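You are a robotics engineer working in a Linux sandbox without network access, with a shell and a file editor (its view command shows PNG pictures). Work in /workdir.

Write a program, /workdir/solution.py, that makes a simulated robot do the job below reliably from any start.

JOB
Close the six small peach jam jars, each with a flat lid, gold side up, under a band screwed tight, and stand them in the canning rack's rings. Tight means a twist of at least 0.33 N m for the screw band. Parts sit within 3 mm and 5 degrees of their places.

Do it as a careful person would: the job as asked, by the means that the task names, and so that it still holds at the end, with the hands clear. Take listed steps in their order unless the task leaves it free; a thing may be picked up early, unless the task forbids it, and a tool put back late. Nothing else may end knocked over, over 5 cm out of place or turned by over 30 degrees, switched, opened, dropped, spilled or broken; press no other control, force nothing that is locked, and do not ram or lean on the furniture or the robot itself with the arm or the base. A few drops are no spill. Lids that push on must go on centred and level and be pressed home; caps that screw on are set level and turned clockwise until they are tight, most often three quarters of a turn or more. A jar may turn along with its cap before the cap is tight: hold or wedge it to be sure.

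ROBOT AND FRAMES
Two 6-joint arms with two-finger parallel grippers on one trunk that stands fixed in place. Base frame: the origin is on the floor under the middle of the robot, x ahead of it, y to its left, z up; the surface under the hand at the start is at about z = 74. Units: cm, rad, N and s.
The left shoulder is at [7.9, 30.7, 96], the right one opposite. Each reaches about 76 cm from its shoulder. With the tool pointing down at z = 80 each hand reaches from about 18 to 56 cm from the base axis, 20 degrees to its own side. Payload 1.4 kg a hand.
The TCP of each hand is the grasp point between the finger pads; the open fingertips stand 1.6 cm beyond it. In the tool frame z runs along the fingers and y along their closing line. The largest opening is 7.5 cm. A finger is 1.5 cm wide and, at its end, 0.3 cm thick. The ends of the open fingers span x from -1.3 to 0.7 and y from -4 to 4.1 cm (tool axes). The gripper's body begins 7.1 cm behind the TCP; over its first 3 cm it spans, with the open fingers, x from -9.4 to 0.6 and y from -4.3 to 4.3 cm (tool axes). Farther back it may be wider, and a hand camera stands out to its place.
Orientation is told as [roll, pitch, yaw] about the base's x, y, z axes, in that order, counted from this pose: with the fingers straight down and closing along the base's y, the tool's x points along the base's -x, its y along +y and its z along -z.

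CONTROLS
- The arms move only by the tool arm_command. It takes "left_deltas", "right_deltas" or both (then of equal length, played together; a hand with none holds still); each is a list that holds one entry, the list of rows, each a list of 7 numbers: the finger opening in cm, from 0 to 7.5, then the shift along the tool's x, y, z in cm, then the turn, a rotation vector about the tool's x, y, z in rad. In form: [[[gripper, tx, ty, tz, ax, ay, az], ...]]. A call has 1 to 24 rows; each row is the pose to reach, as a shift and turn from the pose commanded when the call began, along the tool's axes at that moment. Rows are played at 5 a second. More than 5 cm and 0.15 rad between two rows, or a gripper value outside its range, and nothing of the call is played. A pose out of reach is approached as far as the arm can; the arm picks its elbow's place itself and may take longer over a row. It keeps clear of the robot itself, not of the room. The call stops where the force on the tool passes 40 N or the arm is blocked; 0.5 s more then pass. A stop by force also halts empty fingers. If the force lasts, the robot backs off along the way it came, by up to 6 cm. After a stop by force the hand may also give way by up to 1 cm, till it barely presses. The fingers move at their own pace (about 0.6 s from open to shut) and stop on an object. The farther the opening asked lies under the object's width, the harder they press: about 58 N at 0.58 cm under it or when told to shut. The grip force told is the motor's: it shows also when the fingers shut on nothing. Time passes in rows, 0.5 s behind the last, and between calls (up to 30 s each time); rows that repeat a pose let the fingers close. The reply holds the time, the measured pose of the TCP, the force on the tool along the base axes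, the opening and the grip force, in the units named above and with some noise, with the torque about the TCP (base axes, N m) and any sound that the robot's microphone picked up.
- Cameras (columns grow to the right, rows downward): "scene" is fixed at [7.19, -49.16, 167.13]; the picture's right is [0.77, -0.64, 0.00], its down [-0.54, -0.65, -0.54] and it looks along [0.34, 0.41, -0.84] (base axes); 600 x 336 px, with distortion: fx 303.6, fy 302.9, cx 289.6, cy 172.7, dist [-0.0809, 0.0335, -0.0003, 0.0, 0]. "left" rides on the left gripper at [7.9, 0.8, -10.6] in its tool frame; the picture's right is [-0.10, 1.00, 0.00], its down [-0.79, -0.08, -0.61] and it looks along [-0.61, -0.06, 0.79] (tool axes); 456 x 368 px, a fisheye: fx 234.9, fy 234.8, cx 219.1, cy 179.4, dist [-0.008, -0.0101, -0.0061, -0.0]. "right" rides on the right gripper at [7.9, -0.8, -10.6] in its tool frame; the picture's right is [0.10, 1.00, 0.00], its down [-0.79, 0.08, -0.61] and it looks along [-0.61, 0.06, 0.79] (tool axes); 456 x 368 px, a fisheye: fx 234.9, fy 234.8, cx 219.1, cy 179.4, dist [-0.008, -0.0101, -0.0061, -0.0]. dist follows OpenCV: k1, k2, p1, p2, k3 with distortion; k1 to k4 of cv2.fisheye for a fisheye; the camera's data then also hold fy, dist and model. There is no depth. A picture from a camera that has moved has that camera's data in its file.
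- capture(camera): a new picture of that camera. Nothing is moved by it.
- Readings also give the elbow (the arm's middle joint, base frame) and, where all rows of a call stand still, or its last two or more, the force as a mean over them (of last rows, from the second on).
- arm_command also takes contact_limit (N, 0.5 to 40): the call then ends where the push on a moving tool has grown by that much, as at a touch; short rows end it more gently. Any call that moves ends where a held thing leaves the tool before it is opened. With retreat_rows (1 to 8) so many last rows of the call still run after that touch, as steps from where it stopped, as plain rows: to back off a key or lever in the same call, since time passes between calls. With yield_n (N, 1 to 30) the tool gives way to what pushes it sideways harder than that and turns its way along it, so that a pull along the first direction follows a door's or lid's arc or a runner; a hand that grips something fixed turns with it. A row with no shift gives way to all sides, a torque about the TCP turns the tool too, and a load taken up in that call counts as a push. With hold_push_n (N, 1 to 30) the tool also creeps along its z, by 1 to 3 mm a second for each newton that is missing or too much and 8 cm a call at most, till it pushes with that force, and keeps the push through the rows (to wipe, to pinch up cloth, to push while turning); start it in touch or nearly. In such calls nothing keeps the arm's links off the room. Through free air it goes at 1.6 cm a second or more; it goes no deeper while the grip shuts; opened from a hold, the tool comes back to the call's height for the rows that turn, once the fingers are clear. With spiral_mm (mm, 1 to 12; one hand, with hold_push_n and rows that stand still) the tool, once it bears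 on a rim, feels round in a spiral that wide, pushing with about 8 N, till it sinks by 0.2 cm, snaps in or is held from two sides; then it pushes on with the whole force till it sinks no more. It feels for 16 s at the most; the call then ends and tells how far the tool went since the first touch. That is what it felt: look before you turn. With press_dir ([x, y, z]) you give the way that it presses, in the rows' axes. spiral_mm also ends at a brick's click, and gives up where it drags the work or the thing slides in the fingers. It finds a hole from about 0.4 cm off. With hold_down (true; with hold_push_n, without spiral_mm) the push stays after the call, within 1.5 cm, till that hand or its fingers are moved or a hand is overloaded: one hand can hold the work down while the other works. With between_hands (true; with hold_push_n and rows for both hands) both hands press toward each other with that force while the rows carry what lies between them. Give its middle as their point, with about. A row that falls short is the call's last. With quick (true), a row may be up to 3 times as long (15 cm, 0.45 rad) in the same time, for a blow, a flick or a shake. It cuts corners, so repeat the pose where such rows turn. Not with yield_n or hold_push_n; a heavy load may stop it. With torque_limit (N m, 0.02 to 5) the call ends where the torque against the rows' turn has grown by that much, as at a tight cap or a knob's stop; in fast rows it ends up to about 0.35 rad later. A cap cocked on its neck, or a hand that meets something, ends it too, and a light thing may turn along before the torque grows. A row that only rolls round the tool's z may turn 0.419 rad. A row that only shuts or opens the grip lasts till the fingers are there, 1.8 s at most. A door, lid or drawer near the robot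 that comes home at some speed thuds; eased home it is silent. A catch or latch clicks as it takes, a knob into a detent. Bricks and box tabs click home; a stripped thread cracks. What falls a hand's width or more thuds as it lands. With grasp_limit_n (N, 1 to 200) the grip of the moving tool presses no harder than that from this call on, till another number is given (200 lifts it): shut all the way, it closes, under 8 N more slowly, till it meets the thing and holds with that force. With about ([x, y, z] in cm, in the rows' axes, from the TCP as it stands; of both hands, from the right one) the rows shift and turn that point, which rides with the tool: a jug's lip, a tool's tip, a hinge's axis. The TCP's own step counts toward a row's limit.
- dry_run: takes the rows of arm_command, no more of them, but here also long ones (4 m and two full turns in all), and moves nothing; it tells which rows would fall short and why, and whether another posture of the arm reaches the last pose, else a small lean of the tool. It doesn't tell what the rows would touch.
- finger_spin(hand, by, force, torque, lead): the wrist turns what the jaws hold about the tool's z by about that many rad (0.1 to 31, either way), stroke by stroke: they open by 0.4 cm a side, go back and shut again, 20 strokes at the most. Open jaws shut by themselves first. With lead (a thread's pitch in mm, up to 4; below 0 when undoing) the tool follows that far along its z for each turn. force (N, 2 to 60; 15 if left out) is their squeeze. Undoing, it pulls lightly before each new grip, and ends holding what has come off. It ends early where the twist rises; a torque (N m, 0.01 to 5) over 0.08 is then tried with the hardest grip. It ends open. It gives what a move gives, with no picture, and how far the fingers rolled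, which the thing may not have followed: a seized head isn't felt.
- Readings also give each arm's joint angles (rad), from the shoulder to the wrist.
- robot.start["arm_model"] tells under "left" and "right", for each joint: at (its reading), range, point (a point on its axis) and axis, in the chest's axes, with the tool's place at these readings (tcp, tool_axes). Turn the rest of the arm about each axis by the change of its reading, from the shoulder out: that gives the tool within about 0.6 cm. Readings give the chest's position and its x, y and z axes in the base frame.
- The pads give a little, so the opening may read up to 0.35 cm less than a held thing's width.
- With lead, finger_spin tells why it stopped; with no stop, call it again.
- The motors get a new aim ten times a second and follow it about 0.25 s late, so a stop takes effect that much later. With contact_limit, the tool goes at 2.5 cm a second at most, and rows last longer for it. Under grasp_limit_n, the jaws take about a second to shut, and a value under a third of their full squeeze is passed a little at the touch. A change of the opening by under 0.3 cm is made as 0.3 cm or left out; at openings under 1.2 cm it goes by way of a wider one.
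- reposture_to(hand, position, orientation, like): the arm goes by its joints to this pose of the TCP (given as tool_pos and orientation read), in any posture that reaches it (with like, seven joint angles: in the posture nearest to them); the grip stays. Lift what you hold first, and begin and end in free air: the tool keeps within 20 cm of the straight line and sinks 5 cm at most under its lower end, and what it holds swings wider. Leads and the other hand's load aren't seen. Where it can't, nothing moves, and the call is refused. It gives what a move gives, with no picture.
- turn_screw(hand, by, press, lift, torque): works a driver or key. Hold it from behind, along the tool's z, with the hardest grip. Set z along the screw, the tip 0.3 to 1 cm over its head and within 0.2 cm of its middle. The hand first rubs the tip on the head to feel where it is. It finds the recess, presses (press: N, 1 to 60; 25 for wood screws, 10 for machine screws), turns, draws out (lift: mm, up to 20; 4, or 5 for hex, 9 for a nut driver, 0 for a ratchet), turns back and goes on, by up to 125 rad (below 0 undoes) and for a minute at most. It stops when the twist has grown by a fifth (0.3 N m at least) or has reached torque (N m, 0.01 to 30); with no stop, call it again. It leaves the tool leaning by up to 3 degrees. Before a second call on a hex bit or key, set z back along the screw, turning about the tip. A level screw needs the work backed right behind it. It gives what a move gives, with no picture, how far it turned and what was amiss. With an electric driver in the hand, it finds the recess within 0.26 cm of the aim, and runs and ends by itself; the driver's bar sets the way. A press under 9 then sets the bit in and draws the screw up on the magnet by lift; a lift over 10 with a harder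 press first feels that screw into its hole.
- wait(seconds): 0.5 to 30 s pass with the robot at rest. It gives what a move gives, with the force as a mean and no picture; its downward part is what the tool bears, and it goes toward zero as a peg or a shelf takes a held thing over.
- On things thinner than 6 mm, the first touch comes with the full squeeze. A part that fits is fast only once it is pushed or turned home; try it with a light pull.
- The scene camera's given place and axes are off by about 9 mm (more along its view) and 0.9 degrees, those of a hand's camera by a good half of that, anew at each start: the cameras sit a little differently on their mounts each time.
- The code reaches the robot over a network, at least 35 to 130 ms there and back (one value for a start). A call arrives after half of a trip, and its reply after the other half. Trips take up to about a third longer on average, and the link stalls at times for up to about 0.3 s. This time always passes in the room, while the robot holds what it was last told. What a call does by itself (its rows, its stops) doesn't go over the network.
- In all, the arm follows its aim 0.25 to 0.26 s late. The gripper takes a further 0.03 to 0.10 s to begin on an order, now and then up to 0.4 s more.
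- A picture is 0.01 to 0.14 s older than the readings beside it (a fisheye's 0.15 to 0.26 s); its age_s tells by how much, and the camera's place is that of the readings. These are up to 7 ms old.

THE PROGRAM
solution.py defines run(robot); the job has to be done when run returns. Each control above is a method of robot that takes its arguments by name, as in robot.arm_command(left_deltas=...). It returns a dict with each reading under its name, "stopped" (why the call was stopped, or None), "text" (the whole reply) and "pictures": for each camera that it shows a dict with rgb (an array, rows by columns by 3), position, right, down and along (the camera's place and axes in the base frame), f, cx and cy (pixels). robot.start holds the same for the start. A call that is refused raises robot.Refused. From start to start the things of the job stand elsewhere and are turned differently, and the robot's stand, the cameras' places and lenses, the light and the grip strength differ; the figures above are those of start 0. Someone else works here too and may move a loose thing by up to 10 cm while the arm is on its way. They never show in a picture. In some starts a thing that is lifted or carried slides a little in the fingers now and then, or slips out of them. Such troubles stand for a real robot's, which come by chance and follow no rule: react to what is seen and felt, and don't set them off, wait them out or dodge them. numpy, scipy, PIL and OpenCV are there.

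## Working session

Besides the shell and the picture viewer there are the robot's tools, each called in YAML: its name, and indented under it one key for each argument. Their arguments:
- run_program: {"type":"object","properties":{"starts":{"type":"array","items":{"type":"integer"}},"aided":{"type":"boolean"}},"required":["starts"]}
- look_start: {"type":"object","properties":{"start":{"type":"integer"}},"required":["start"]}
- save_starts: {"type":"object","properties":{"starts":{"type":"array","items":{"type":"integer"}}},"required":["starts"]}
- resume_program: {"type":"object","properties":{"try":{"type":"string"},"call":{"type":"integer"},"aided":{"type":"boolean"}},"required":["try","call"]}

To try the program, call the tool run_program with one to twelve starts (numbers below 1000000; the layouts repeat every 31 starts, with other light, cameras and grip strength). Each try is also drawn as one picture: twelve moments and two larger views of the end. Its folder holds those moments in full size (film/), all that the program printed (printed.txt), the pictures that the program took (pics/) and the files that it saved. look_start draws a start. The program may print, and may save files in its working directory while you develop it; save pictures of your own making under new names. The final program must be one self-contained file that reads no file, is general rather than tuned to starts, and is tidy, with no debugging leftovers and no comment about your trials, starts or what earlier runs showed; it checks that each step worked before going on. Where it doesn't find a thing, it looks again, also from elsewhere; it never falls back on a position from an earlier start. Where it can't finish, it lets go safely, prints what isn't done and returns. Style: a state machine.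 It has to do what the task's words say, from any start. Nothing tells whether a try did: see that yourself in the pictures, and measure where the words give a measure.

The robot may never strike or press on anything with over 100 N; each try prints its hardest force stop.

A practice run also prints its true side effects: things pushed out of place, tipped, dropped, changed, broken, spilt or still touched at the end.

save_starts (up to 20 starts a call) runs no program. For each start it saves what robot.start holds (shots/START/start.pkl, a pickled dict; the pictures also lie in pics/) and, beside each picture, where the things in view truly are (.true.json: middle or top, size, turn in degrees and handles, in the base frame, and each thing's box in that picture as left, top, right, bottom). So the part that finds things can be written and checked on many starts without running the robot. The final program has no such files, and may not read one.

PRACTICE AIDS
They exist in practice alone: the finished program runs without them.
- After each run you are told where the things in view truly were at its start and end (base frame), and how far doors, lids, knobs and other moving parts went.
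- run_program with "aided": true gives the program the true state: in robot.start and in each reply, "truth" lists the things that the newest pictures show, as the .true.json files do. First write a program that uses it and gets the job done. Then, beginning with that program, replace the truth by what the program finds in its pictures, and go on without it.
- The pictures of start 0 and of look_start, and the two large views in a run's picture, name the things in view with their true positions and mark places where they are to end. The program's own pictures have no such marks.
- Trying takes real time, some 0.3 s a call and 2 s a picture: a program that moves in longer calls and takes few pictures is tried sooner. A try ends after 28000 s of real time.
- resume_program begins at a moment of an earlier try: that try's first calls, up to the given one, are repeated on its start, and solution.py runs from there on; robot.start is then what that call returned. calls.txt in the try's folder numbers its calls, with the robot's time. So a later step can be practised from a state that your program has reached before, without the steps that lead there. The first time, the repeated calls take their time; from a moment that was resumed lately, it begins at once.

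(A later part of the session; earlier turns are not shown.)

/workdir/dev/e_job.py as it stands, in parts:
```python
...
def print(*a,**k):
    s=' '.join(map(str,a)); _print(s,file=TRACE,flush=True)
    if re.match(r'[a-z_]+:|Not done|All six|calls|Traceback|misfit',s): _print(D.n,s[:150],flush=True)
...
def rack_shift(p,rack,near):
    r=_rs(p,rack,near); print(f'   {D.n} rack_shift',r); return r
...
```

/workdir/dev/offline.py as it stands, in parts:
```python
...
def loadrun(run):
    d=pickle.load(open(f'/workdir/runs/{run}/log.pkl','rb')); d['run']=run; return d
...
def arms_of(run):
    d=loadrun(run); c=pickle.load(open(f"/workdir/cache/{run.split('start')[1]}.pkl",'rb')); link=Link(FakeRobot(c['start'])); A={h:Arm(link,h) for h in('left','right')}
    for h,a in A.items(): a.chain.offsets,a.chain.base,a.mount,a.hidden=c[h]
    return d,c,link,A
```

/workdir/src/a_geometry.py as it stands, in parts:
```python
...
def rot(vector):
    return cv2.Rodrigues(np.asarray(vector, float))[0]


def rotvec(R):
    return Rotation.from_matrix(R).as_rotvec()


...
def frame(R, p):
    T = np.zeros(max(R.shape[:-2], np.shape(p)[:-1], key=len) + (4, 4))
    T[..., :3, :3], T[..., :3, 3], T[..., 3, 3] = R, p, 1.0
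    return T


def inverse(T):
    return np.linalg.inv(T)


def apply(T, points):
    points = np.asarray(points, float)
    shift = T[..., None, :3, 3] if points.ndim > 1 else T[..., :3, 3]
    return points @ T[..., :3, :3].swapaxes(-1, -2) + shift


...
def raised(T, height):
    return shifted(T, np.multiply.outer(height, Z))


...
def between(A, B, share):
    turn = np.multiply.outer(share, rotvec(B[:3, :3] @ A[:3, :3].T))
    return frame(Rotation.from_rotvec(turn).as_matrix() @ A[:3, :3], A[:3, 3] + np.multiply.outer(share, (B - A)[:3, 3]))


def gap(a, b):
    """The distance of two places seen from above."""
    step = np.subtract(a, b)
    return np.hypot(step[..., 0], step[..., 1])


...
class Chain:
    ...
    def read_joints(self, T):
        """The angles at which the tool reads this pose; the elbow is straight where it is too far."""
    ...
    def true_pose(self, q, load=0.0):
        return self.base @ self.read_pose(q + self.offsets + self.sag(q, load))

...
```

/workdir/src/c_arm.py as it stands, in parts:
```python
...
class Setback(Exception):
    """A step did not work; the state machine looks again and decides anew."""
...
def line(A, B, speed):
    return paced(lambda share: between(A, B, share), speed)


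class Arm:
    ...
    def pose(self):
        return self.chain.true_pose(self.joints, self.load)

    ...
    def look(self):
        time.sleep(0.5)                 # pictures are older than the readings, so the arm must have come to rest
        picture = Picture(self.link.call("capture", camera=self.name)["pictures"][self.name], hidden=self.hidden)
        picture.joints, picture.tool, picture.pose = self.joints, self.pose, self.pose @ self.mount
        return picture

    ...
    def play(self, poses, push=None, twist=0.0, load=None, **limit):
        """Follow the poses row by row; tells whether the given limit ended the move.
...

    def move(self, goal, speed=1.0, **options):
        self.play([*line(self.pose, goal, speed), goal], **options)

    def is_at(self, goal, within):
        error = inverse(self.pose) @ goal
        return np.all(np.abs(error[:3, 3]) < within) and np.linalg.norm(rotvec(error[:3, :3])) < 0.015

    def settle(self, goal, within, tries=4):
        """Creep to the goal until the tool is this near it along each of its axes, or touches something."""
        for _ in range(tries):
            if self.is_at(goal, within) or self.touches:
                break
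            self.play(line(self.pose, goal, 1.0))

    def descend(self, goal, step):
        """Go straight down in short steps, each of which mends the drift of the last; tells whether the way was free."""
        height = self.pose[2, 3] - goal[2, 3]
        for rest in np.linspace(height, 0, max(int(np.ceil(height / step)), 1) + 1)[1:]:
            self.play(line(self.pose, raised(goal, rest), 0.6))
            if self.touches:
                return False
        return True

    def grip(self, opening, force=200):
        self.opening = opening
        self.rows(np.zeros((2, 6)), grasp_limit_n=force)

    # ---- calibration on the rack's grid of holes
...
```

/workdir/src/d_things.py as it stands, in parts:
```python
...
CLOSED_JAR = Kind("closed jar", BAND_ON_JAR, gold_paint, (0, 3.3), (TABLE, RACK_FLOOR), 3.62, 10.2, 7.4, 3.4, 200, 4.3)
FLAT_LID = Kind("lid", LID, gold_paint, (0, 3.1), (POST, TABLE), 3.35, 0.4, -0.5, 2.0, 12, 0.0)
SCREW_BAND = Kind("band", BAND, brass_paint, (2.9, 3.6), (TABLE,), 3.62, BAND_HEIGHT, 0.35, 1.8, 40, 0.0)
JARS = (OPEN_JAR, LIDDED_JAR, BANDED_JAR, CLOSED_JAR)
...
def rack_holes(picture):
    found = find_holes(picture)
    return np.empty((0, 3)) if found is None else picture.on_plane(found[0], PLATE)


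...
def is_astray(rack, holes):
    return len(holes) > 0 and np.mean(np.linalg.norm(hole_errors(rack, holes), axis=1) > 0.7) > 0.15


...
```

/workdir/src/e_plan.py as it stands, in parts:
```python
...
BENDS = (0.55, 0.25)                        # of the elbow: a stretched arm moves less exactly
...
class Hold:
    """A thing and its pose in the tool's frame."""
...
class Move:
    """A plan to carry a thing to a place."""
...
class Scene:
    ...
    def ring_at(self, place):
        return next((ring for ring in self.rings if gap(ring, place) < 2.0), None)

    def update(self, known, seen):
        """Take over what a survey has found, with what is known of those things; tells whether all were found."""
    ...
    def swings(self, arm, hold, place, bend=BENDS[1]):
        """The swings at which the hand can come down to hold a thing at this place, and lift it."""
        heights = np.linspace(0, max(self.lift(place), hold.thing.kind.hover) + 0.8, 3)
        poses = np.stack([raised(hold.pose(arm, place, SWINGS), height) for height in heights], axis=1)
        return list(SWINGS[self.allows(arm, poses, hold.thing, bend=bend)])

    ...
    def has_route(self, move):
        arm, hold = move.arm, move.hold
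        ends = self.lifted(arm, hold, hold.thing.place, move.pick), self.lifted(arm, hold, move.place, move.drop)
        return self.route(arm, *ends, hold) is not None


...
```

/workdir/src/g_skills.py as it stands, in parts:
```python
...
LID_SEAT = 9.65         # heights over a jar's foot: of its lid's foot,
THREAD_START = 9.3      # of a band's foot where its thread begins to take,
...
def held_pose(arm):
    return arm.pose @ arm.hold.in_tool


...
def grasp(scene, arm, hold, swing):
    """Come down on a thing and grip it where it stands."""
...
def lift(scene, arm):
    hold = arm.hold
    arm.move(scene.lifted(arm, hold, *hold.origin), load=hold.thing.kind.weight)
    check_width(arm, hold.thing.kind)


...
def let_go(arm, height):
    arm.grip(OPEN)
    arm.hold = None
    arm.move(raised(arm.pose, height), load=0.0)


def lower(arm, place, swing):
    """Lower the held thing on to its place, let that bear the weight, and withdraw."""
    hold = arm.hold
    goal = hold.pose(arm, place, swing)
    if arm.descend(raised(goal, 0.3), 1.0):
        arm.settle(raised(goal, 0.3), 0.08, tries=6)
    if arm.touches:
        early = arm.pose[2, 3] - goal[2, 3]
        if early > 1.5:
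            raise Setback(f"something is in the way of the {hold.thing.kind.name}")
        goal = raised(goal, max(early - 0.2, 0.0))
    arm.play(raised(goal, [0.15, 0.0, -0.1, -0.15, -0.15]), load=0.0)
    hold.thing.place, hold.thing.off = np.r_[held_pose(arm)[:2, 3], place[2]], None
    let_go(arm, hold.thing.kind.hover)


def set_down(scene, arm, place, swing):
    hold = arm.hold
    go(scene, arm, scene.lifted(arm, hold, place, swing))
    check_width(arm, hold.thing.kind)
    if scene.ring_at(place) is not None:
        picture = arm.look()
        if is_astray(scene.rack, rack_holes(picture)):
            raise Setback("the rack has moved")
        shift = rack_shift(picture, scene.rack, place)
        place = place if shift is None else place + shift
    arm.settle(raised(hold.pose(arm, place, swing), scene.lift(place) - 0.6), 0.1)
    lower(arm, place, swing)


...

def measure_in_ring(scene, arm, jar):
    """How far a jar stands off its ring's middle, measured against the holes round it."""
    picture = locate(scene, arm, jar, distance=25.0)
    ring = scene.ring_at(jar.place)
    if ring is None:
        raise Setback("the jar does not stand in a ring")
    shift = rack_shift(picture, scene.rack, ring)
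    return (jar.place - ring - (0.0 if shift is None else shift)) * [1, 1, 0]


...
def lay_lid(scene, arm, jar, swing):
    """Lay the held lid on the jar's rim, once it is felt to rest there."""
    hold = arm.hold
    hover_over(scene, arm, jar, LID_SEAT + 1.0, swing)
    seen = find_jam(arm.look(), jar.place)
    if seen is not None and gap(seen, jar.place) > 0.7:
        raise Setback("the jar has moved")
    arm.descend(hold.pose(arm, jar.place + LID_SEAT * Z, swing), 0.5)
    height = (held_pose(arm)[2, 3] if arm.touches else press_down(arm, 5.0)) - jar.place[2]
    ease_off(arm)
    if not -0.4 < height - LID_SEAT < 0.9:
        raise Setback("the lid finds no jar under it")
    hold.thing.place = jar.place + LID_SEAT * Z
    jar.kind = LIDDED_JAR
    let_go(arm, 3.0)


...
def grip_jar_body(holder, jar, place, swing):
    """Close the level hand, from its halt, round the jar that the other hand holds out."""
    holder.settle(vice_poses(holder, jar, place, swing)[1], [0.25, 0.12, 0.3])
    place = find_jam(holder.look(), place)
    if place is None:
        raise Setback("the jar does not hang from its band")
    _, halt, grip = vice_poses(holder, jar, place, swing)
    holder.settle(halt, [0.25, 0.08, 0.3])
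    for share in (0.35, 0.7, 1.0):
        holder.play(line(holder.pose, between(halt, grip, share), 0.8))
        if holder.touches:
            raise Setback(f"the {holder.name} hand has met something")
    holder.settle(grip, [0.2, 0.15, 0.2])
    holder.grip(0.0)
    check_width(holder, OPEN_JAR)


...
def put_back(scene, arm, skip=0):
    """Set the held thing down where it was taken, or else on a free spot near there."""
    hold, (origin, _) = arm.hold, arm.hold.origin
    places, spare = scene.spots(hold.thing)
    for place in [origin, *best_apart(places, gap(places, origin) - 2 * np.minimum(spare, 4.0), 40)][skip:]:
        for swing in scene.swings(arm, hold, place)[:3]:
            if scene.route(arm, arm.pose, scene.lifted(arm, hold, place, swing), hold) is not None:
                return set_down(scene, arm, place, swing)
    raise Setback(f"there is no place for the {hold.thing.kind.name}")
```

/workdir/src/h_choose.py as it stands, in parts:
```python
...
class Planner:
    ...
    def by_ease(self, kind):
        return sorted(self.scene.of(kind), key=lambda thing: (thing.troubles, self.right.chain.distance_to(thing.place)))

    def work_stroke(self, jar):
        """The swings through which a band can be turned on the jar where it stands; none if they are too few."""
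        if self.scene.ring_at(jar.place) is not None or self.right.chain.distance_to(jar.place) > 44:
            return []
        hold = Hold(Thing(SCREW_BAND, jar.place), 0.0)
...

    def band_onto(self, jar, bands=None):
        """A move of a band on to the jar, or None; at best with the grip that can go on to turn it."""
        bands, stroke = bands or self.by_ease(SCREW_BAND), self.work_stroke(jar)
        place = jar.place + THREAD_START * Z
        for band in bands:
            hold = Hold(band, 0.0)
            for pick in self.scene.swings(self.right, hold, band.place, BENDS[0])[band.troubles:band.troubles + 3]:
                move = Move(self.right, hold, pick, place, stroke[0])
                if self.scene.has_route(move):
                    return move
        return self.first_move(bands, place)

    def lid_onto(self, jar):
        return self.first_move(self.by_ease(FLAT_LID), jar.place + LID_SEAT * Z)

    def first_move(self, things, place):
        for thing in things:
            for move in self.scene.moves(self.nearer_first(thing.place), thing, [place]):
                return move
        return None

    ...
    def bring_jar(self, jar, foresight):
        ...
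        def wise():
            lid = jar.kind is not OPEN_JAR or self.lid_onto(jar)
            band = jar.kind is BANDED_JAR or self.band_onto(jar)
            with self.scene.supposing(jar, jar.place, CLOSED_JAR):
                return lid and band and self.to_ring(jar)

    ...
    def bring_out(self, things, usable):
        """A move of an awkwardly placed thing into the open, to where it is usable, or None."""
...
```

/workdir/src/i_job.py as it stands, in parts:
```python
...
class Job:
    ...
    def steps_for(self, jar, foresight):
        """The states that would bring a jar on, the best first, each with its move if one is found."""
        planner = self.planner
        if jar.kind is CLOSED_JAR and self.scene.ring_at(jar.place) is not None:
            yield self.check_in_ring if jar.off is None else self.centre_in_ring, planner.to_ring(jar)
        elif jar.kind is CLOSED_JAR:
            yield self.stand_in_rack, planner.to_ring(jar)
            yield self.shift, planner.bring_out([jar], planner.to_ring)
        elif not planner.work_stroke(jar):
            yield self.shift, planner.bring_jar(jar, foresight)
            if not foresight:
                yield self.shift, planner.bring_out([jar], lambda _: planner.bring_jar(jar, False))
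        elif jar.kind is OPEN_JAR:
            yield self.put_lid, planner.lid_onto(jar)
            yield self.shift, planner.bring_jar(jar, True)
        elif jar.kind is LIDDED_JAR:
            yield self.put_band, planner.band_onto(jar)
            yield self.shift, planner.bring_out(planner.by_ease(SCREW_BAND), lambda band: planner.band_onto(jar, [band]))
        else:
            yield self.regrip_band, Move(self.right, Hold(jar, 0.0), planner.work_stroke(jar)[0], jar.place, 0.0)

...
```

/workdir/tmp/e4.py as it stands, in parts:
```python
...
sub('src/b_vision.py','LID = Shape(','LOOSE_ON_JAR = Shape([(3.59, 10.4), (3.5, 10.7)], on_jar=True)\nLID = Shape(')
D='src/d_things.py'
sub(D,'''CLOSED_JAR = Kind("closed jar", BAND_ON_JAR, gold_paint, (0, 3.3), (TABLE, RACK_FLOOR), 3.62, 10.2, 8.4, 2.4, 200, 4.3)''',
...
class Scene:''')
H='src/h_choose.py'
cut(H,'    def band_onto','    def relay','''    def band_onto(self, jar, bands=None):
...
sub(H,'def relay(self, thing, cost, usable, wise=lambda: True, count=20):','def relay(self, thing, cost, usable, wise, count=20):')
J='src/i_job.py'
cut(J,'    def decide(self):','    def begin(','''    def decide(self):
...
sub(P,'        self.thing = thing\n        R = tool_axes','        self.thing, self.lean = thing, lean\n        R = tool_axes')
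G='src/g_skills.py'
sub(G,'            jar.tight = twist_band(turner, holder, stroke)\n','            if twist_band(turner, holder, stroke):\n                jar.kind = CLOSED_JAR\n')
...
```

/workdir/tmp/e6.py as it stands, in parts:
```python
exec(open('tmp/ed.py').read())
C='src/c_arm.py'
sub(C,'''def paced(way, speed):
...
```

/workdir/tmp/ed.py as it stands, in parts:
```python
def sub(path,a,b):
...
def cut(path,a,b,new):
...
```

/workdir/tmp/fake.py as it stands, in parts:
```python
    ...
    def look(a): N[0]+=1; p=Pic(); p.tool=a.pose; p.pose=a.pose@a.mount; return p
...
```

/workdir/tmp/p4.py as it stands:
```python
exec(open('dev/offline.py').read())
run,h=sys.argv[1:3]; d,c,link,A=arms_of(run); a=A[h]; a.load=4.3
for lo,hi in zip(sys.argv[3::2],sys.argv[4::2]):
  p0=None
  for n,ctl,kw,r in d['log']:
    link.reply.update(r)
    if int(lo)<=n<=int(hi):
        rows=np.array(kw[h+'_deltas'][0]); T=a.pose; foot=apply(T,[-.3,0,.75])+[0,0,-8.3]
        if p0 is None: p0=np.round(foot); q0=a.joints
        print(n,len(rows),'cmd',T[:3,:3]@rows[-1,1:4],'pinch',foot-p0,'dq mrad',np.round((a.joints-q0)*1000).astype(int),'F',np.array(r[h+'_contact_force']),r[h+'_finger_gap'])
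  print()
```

```bash
cd /workdir && python - <<'E'
exec(open('/workdir/dev/offline.py').read())
d=loadrun('024_start2'); k=0
for n,c,kw,r in d['log']:
    h='left' if 'left_deltas' in kw else 'right'
    if 'left_mean force' in r and k<9: k+=1; print(n,h,len(kw[h+'_deltas'][0]),r[h+'_mean force'],r[h+'_contact_force'])
    if 'out of reach' in r['text']: print(n,len(kw[h+'_deltas'][0]),[l for l in r['text'].split('\n') if 'reach' in l],r[h+'_tool_pos'])
print([l for n,c,kw,r in d['log'] if 'left_mean force' in r for l in r['text'].split('\n') if 'mean' in l][:2])
E
```

```text
51 left 2 [-0.21, -0.39, 1.71] [-1.1, 0.5, 2.0]
62 left 2 [0.35, -0.72, -0.18] [0.1, 0.2, 0.0]
75 right 2 [0.76, 0.01, 0.48] [0.6, 0.1, 0.9]
90 right 2 [0.34, -0.02, 0.77] [0.1, -0.2, 0.7]
101 right 2 [0.96, 0.34, 2.08] [1.5, 0.4, 3.1]
131 left 2 [-0.01, 1.25, 0.72] [0.0, 1.1, 0.9]
134 right 3 [-0.93, 0.43, -3.55] [-0.1, -0.4, -3.4]
135 right 3 [0.94, -0.1, -2.85] [0.3, 0.2, -3.1]
136 right 3 [-0.08, -0.22, -3.63] [0.4, 0.7, -3.4]
430 2 ["left hand out of reach, approached as far as the arm can: row 1 (row 1: the arm can't take that pose from this posture; short by 0.0 cm and 0.07 rad)"] [28.8, -19.49, 82.52]
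['left_mean force: [-0.21, -0.39, 1.71]', 'right_mean force: [0.64, -0.47, -0.3]']
```

```bash
cd /workdir && python tmp/p4.py 024_start2 left 415 431 | cut -c1-130; python - <<'E'
exec(open('/workdir/dev/offline.py').read())
d,c,link,A=arms_of('024_start2'); a=A['left']; cmd=a.read_pose; print(a.chain.offsets,a.chain.low,a.chain.high)
for n,ctl,kw,r in d['log']:
    link.reply.update(r)
    if 'left_deltas' in kw:
        rows=np.array(kw['left_deltas'][0]); cmd=a.read_pose if r.get('stopped') else cmd@frame(rot(rows[-1,4:]),rows[-1,1:4])
        if n in(1,44,65,400,416,420,424,428,429,430,431): print(n,a.joints,np.round((a.chain.read_joints(cmd)-a.joints)*1000))
E
```

```text
415 16 cmd [ -3.09 -19.24  -6.5 ] pinch [-0.1  -0.26 -0.2 ] dq mrad [0 0 0 0 0 0] F [ 1.9 -5.5 -4.3] 6.61
416 4 cmd [-0.26  0.31 -1.12] pinch [-0.19  0.   -0.95] dq mrad [  0   5  19 -14   2   0] F [ 2.  -4.6 -4. ] 6.61
417 2 cmd [-0.14 -0.03 -0.36] pinch [-0.41  0.05 -1.5 ] dq mrad [ -3  16  18 -13   2   3] F [-1.3  3.4 -4.1] 6.61
418 2 cmd [ 0.12 -0.14  0.21] pinch [-0.31 -0.02 -1.66] dq mrad [ -2  14  30 -31   3  11] F [-3.   3.6 -4.3] 6.61
419 2 cmd [ 0.01 -0.07  0.36] pinch [-0.43  0.04 -1.5 ] dq mrad [ -4  14  22 -17   4   4] F [-0.5  1.1 -4.5] 6.61
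420 4 cmd [ 0.11 -0.07 -0.69] pinch [-0.24 -0.33 -1.45] dq mrad [ -3  16  21 -34   3   5] F [ 0.2  0.9 -3.8] 6.61
421 5 cmd [-0.13  0.4  -1.47] pinch [-0.35 -0.22 -2.8 ] dq mrad [ -4  30  48 -71   2   4] F [-2.3  3.5 -3.7] 6.61
422 2 cmd [ 0.03  0.17 -0.1 ] pinch [-0.25 -0.15 -2.75] dq mrad [ -2  28  51 -72   3   4] F [ 0.4 -0.1 -1.8] 6.61
423 2 cmd [-0.08  0.11 -0.15] pinch [-0.26 -0.14 -2.77] dq mrad [ -3  27  53 -73   3   4] F [-0.2  1.7 -2.9] 6.61
424 2 cmd [-0.07  0.1  -0.14] pinch [-0.27 -0.15 -2.78] dq mrad [ -3  31  46 -67   2   4] F [-1.   0.7 -2.4] 6.61
425 2 cmd [-0.05  0.1  -0.12] pinch [-0.27 -0.15 -2.77] dq mrad [ -3  29  50 -71   2   4] F [ 0.1 -0.9 -1. ] 6.61
426 2 cmd [-0.05  0.1  -0.13] pinch [-0.25 -0.13 -2.79] dq mrad [ -2  28  51 -72   2   5] F [ 0.   0.9 -2.9] 6.61
427 2 cmd [-0.07  0.08 -0.11] pinch [-0.35 -0.17 -2.8 ] dq mrad [ -4  30  48 -68   3   5] F [-0.3  1.3 -1.9] 6.61
428 5 cmd [-0.85  1.98 -2.77] pinch [-0.4  -0.11 -2.98] dq mrad [ -2  29  57 -76  -4   6] F [ 0.7 -0.2  5.2] 6.61
430 2 cmd [0. 0. 0.] pinch [-0.29 -0.12 -2.84] dq mrad [  0  28  54 -74  -5   5] F [-0.1 -0.6  1.3] 7.5
431 9 cmd [ 0.1  -0.25  5.19] pinch [-0.86  1.26 -0.36] dq mrad [  2 -55 100 -24  -7   3] F [ 0.5 -0.4 -0.5] 7.5

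[ 0.   -0.   -0.    0.03  0.01  0.01] [-3.02 -3.11 -0.21 -2.87 -1.54 -2.06] [2.58 0.49 2.81 0.21 1.54 2.06]
1 [ 0.6  -1.61  1.64 -0.24 -0.   -0.01] [-6. -5.  2. -3.  2.  9.]
44 [ 0.07 -1.33  1.77 -0.77 -0.01 -0.01] [ 3. -4.  6.  1. -7. -8.]
65 [ 0.6  -1.6   1.64 -0.26 -0.01 -0.01] [ 1. -5.  7. -5.  1. -0.]
400 [-0.41 -1.02  0.9  -0.37 -0.01 -0.01] [-11.   2.  -2.   0.  12.   8.]
416 [-1.13 -0.7   0.91 -0.71 -0.02 -0.02] [ -5.  -4. -22. -24.   3.   8.]
420 [-1.14 -0.69  0.91 -0.73 -0.02 -0.01] [ -2.  -6. -19. -31.   1.   2.]
424 [-1.14 -0.67  0.94 -0.76 -0.02 -0.01] [ -1.   2. -18. -15.   0.   3.]
428 [-1.14 -0.67  0.95 -0.77 -0.02 -0.01] [-1. 41.  6. 24.  8. -0.]
430 [-1.13 -0.67  0.94 -0.77 -0.02 -0.01] [-3. 42.  9. 21.  9. -0.]
431 [-1.13 -0.76  0.99 -0.72 -0.03 -0.02] [  -5.   84. -171.  147.   12.    3.]
```

```bash
cd /workdir && cat > tmp/e7.py <<'E'
exec(open('tmp/ed.py').read())
sub('src/c_arm.py','''        picture.joints, picture.tool, picture.pose = self.joints, self.pose, self.pose @ self.mount
''','''        picture.joints = self.chain.read_joints(picture.read_pose @ inverse(self.read_mount))
        picture.tool = self.chain.true_pose(picture.joints, self.load)
        picture.pose = picture.tool @ self.mount
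''')
cut('src/c_arm.py','    def move(self','    def grip(','''    def move(self, goal, speed=1.0, **options):
        """Go straight to the goal and come to rest there."""
        self.play([*line(self.pose, goal, speed), goal, goal], **options)

    def is_at(self, goal, within):
        """Whether the hand, or the foot of what it holds, is this near the goal: forward, sideways and up."""
        point = np.zeros(3) if self.hold is None else self.hold.in_tool[:3, 3]
        error = np.array([np.cross(goal[:3, 1], Z), goal[:3, 1], Z]) @ apply(goal - self.pose, point)
        return np.all(np.abs(error) < within) and np.linalg.norm(rotvec(goal[:3, :3] @ self.pose[:3, :3].T)) < 0.015

    def settle(self, goal, within, tries=4):
        """Creep to the goal until the hand is there, or touches something."""
        for _ in range(tries):
            if self.is_at(goal, within) or self.touches:
                break
            self.move(goal)

    def descend(self, goal, step):
        """Go straight down in short steps, each of which mends the drift of the last; tells whether the way was free."""
        height = self.pose[2, 3] - goal[2, 3]
        for rest in np.linspace(height, 0, max(int(np.ceil(height / step)), 1) + 1)[1:]:
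            self.move(raised(goal, rest), 0.6)
            if self.touches:
                return False
        return True

''')
cut('src/g_skills.py','def lower(','def set_down(','''def lower(arm, place, swing, within):
    """Stand the held thing this near its place, let that bear the weight only then, and withdraw."""
    hold, kind = arm.hold, arm.hold.thing.kind
    goal = hold.pose(arm, place, swing)
    for attempt in range(4):
        if attempt:
            arm.move(raised(goal, 0.9), load=kind.weight)
        if arm.descend(raised(goal, 0.6), 1.0):
            arm.settle(raised(goal, 0.6), [within, 0.7 * within, 0.25])
            arm.descend(goal, 0.35)
        if arm.pose[2, 3] - goal[2, 3] > 1.5:
            raise Setback(f"something is in the way of the {kind.name}")
        arm.play([raised(arm.pose, -0.1)] * 6, load=0.0)
        if gap(held_pose(arm)[:3, 3], place) < within:
            break
    hold.thing.place, hold.thing.off = np.r_[held_pose(arm)[:2, 3], place[2]], None
    let_go(arm, kind.hover)


''')
cut('src/g_skills.py','''    if scene.ring_at(place) is not None:
        picture''','def measure_in_ring','''    if scene.ring_at(place) is None:
        return lower(arm, place, swing, 0.5)
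    picture = arm.look()
    if is_astray(scene.rack, rack_holes(picture)):
        raise Setback("the rack has moved")
    shift = rack_shift(picture, scene.rack, place)
    place = place if shift is None else place + shift
    arm.settle(raised(hold.pose(arm, place, swing), scene.lift(place) - 0.6), [0.12, 0.12, 0.3])
    lower(arm, place, swing, 0.1)


def nudge(scene, arm, hold, swing, shift):
    """Move a thing a little way where it stands."""
    grasp(scene, arm, hold, swing)
    place = hold.thing.place + shift
    arm.move(raised(hold.pose(arm, place, swing), 1.0), speed=0.5, load=hold.thing.kind.weight)
    lower(arm, place, swing, 0.1)


''')
sub('src/g_skills.py','if not -0.4 < height - LID_SEAT < 0.9:','if not -0.4 < height - LID_SEAT < 1.2:')
sub('src/g_skills.py','''        holder.play(line(holder.pose, between(halt, grip, share), 0.8))
''','''        holder.move(between(halt, grip, share), 0.8)
''')
sub('src/g_skills.py','''    hold, (origin, _) = arm.hold, arm.hold.origin
''','''    hold, (origin, _) = arm.hold, arm.hold.origin
    if hold.thing.kind not in JARS:
        hold.in_tool = Hold(hold.thing, hold.lean).in_tool      # the table levels it if it has tipped
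''')
sub('src/d_things.py','3.35, 0.4, -0.5, 2.0, 12, 0.0)','3.35, 0.4, -0.3, 1.8, 12, 0.0)')
cut('src/h_choose.py','    def band_onto(','    def first_move(','''    def band_onto(self, jar, bands=None):
        """A move of a band on to the jar with the grip that can go on to turn it, or None."""
        stroke = self.work_stroke(jar)
        for band in bands or self.by_ease(SCREW_BAND):
            hold = Hold(band, 0.0)
            for pick in self.scene.swings(self.right, hold, band.place, BENDS[0])[band.troubles:band.troubles + 3]:
                move = Move(self.right, hold, pick, jar.place + THREAD_START * Z, stroke[0])
                if self.scene.has_route(move):
                    return move
        return None

    def band_anyhow(self, jar):
        return self.band_onto(jar) or self.first_move(self.by_ease(SCREW_BAND), jar.place + THREAD_START * Z)

    def lid_onto(self, jar):
        return self.first_move(self.by_ease(FLAT_LID), jar.place + LID_SEAT * Z)

''')
sub('src/h_choose.py','or self.band_onto(jar)\n            with','or self.band_anyhow(jar)\n            with')
sub('src/i_job.py','''            yield self.shift, planner.bring_out(planner.by_ease(SCREW_BAND), lambda band: planner.band_onto(jar, [band]))
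''','''            bands = planner.by_ease(SCREW_BAND)
            yield self.shift, planner.bring_out(bands, lambda band: planner.band_onto(jar, [band]))
            yield self.put_band, planner.band_anyhow(jar)
            yield self.shift, planner.bring_out(bands, lambda _: planner.band_anyhow(jar))
''')
E
python tmp/e7.py; ./build.sh dev/e_job.py; cat tmp/lay.py | head -20; timeout 550 python tmp/fake.py 0 2 3 6 14 | tail -12
```

```text
2048 solution.py
import json,cv2,numpy as np,sys
sys.path.insert(0,'/workdir/tmp'); from mont import mont
ims=[]
for s in range(20):
    th={}
    for c in ('scene','left','right'):
        d=json.load(open(f'/workdir/shots/{s}/pics/000_{c}.true.json'))
        L=d if isinstance(d,list) else d.get('things',d)
        for t in L:
            p=t['centre']; th[(t['name'],round(p[0]),round(p[1]))]=t
    k=2.6; im=np.full((int(90*k),int(145*k),3),255,np.uint8)
    P=lambda x,y:(int((80-y)*k),int((88-x)*k))
    for sy in (30,-30):
        cv2.circle(im,P(6,sy),int(46*k),(200,200,200),1); cv2.circle(im,P(6,sy),int(60*k),(230,200,200),1); cv2.circle(im,P(6,sy),4,(0,0,0),-1)
    for (n,_,_),t in th.items():
        p=t['centre']
        if 'jar' in n: cv2.circle(im,P(*p[:2]),int(3.35*k),(0,120,255),-1)
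        elif 'lid' in n: cv2.circle(im,P(*p[:2]),int(3.35*k),(0,200,200),-1)
        elif 'band' in n: cv2.circle(im,P(*p[:2]),int(3.6*k),(0,120,0),2)
        elif 'rack' in n:
All six jars are closed tight and stand in the rack.
0 calls 769 3s
All six jars are closed tight and stand in the rack.
2 calls 821 4s
All six jars are closed tight and stand in the rack.
3 calls 799 3s
All six jars are closed tight and stand in the rack.
6 calls 816 4s
All six jars are closed tight and stand in the rack.
14 calls 843 6s
```

```bash
cd /workdir && ls && ls runs | tail -5 && wc -l src/*.py && cat dev/cfg.json && tar czf bak/$(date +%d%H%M).tgz src dev tmp/*.py
```

```text
__pycache__
bak
build.sh
cache
cache_old
dev
pics
runs
shots
solution.py
src
start0
tmp
023_start3
024_start0
024_start14
024_start2
024_start3
  195 src/a_geometry.py
  262 src/b_vision.py
  260 src/c_arm.py
  180 src/d_things.py
  272 src/e_plan.py
  107 src/f_survey.py
  342 src/g_skills.py
   93 src/h_choose.py
  216 src/i_job.py
 1927 total
{"cache":true,"extra":true,"stop":{"shift":2},"max_calls":450,"max_setbacks":2}
```

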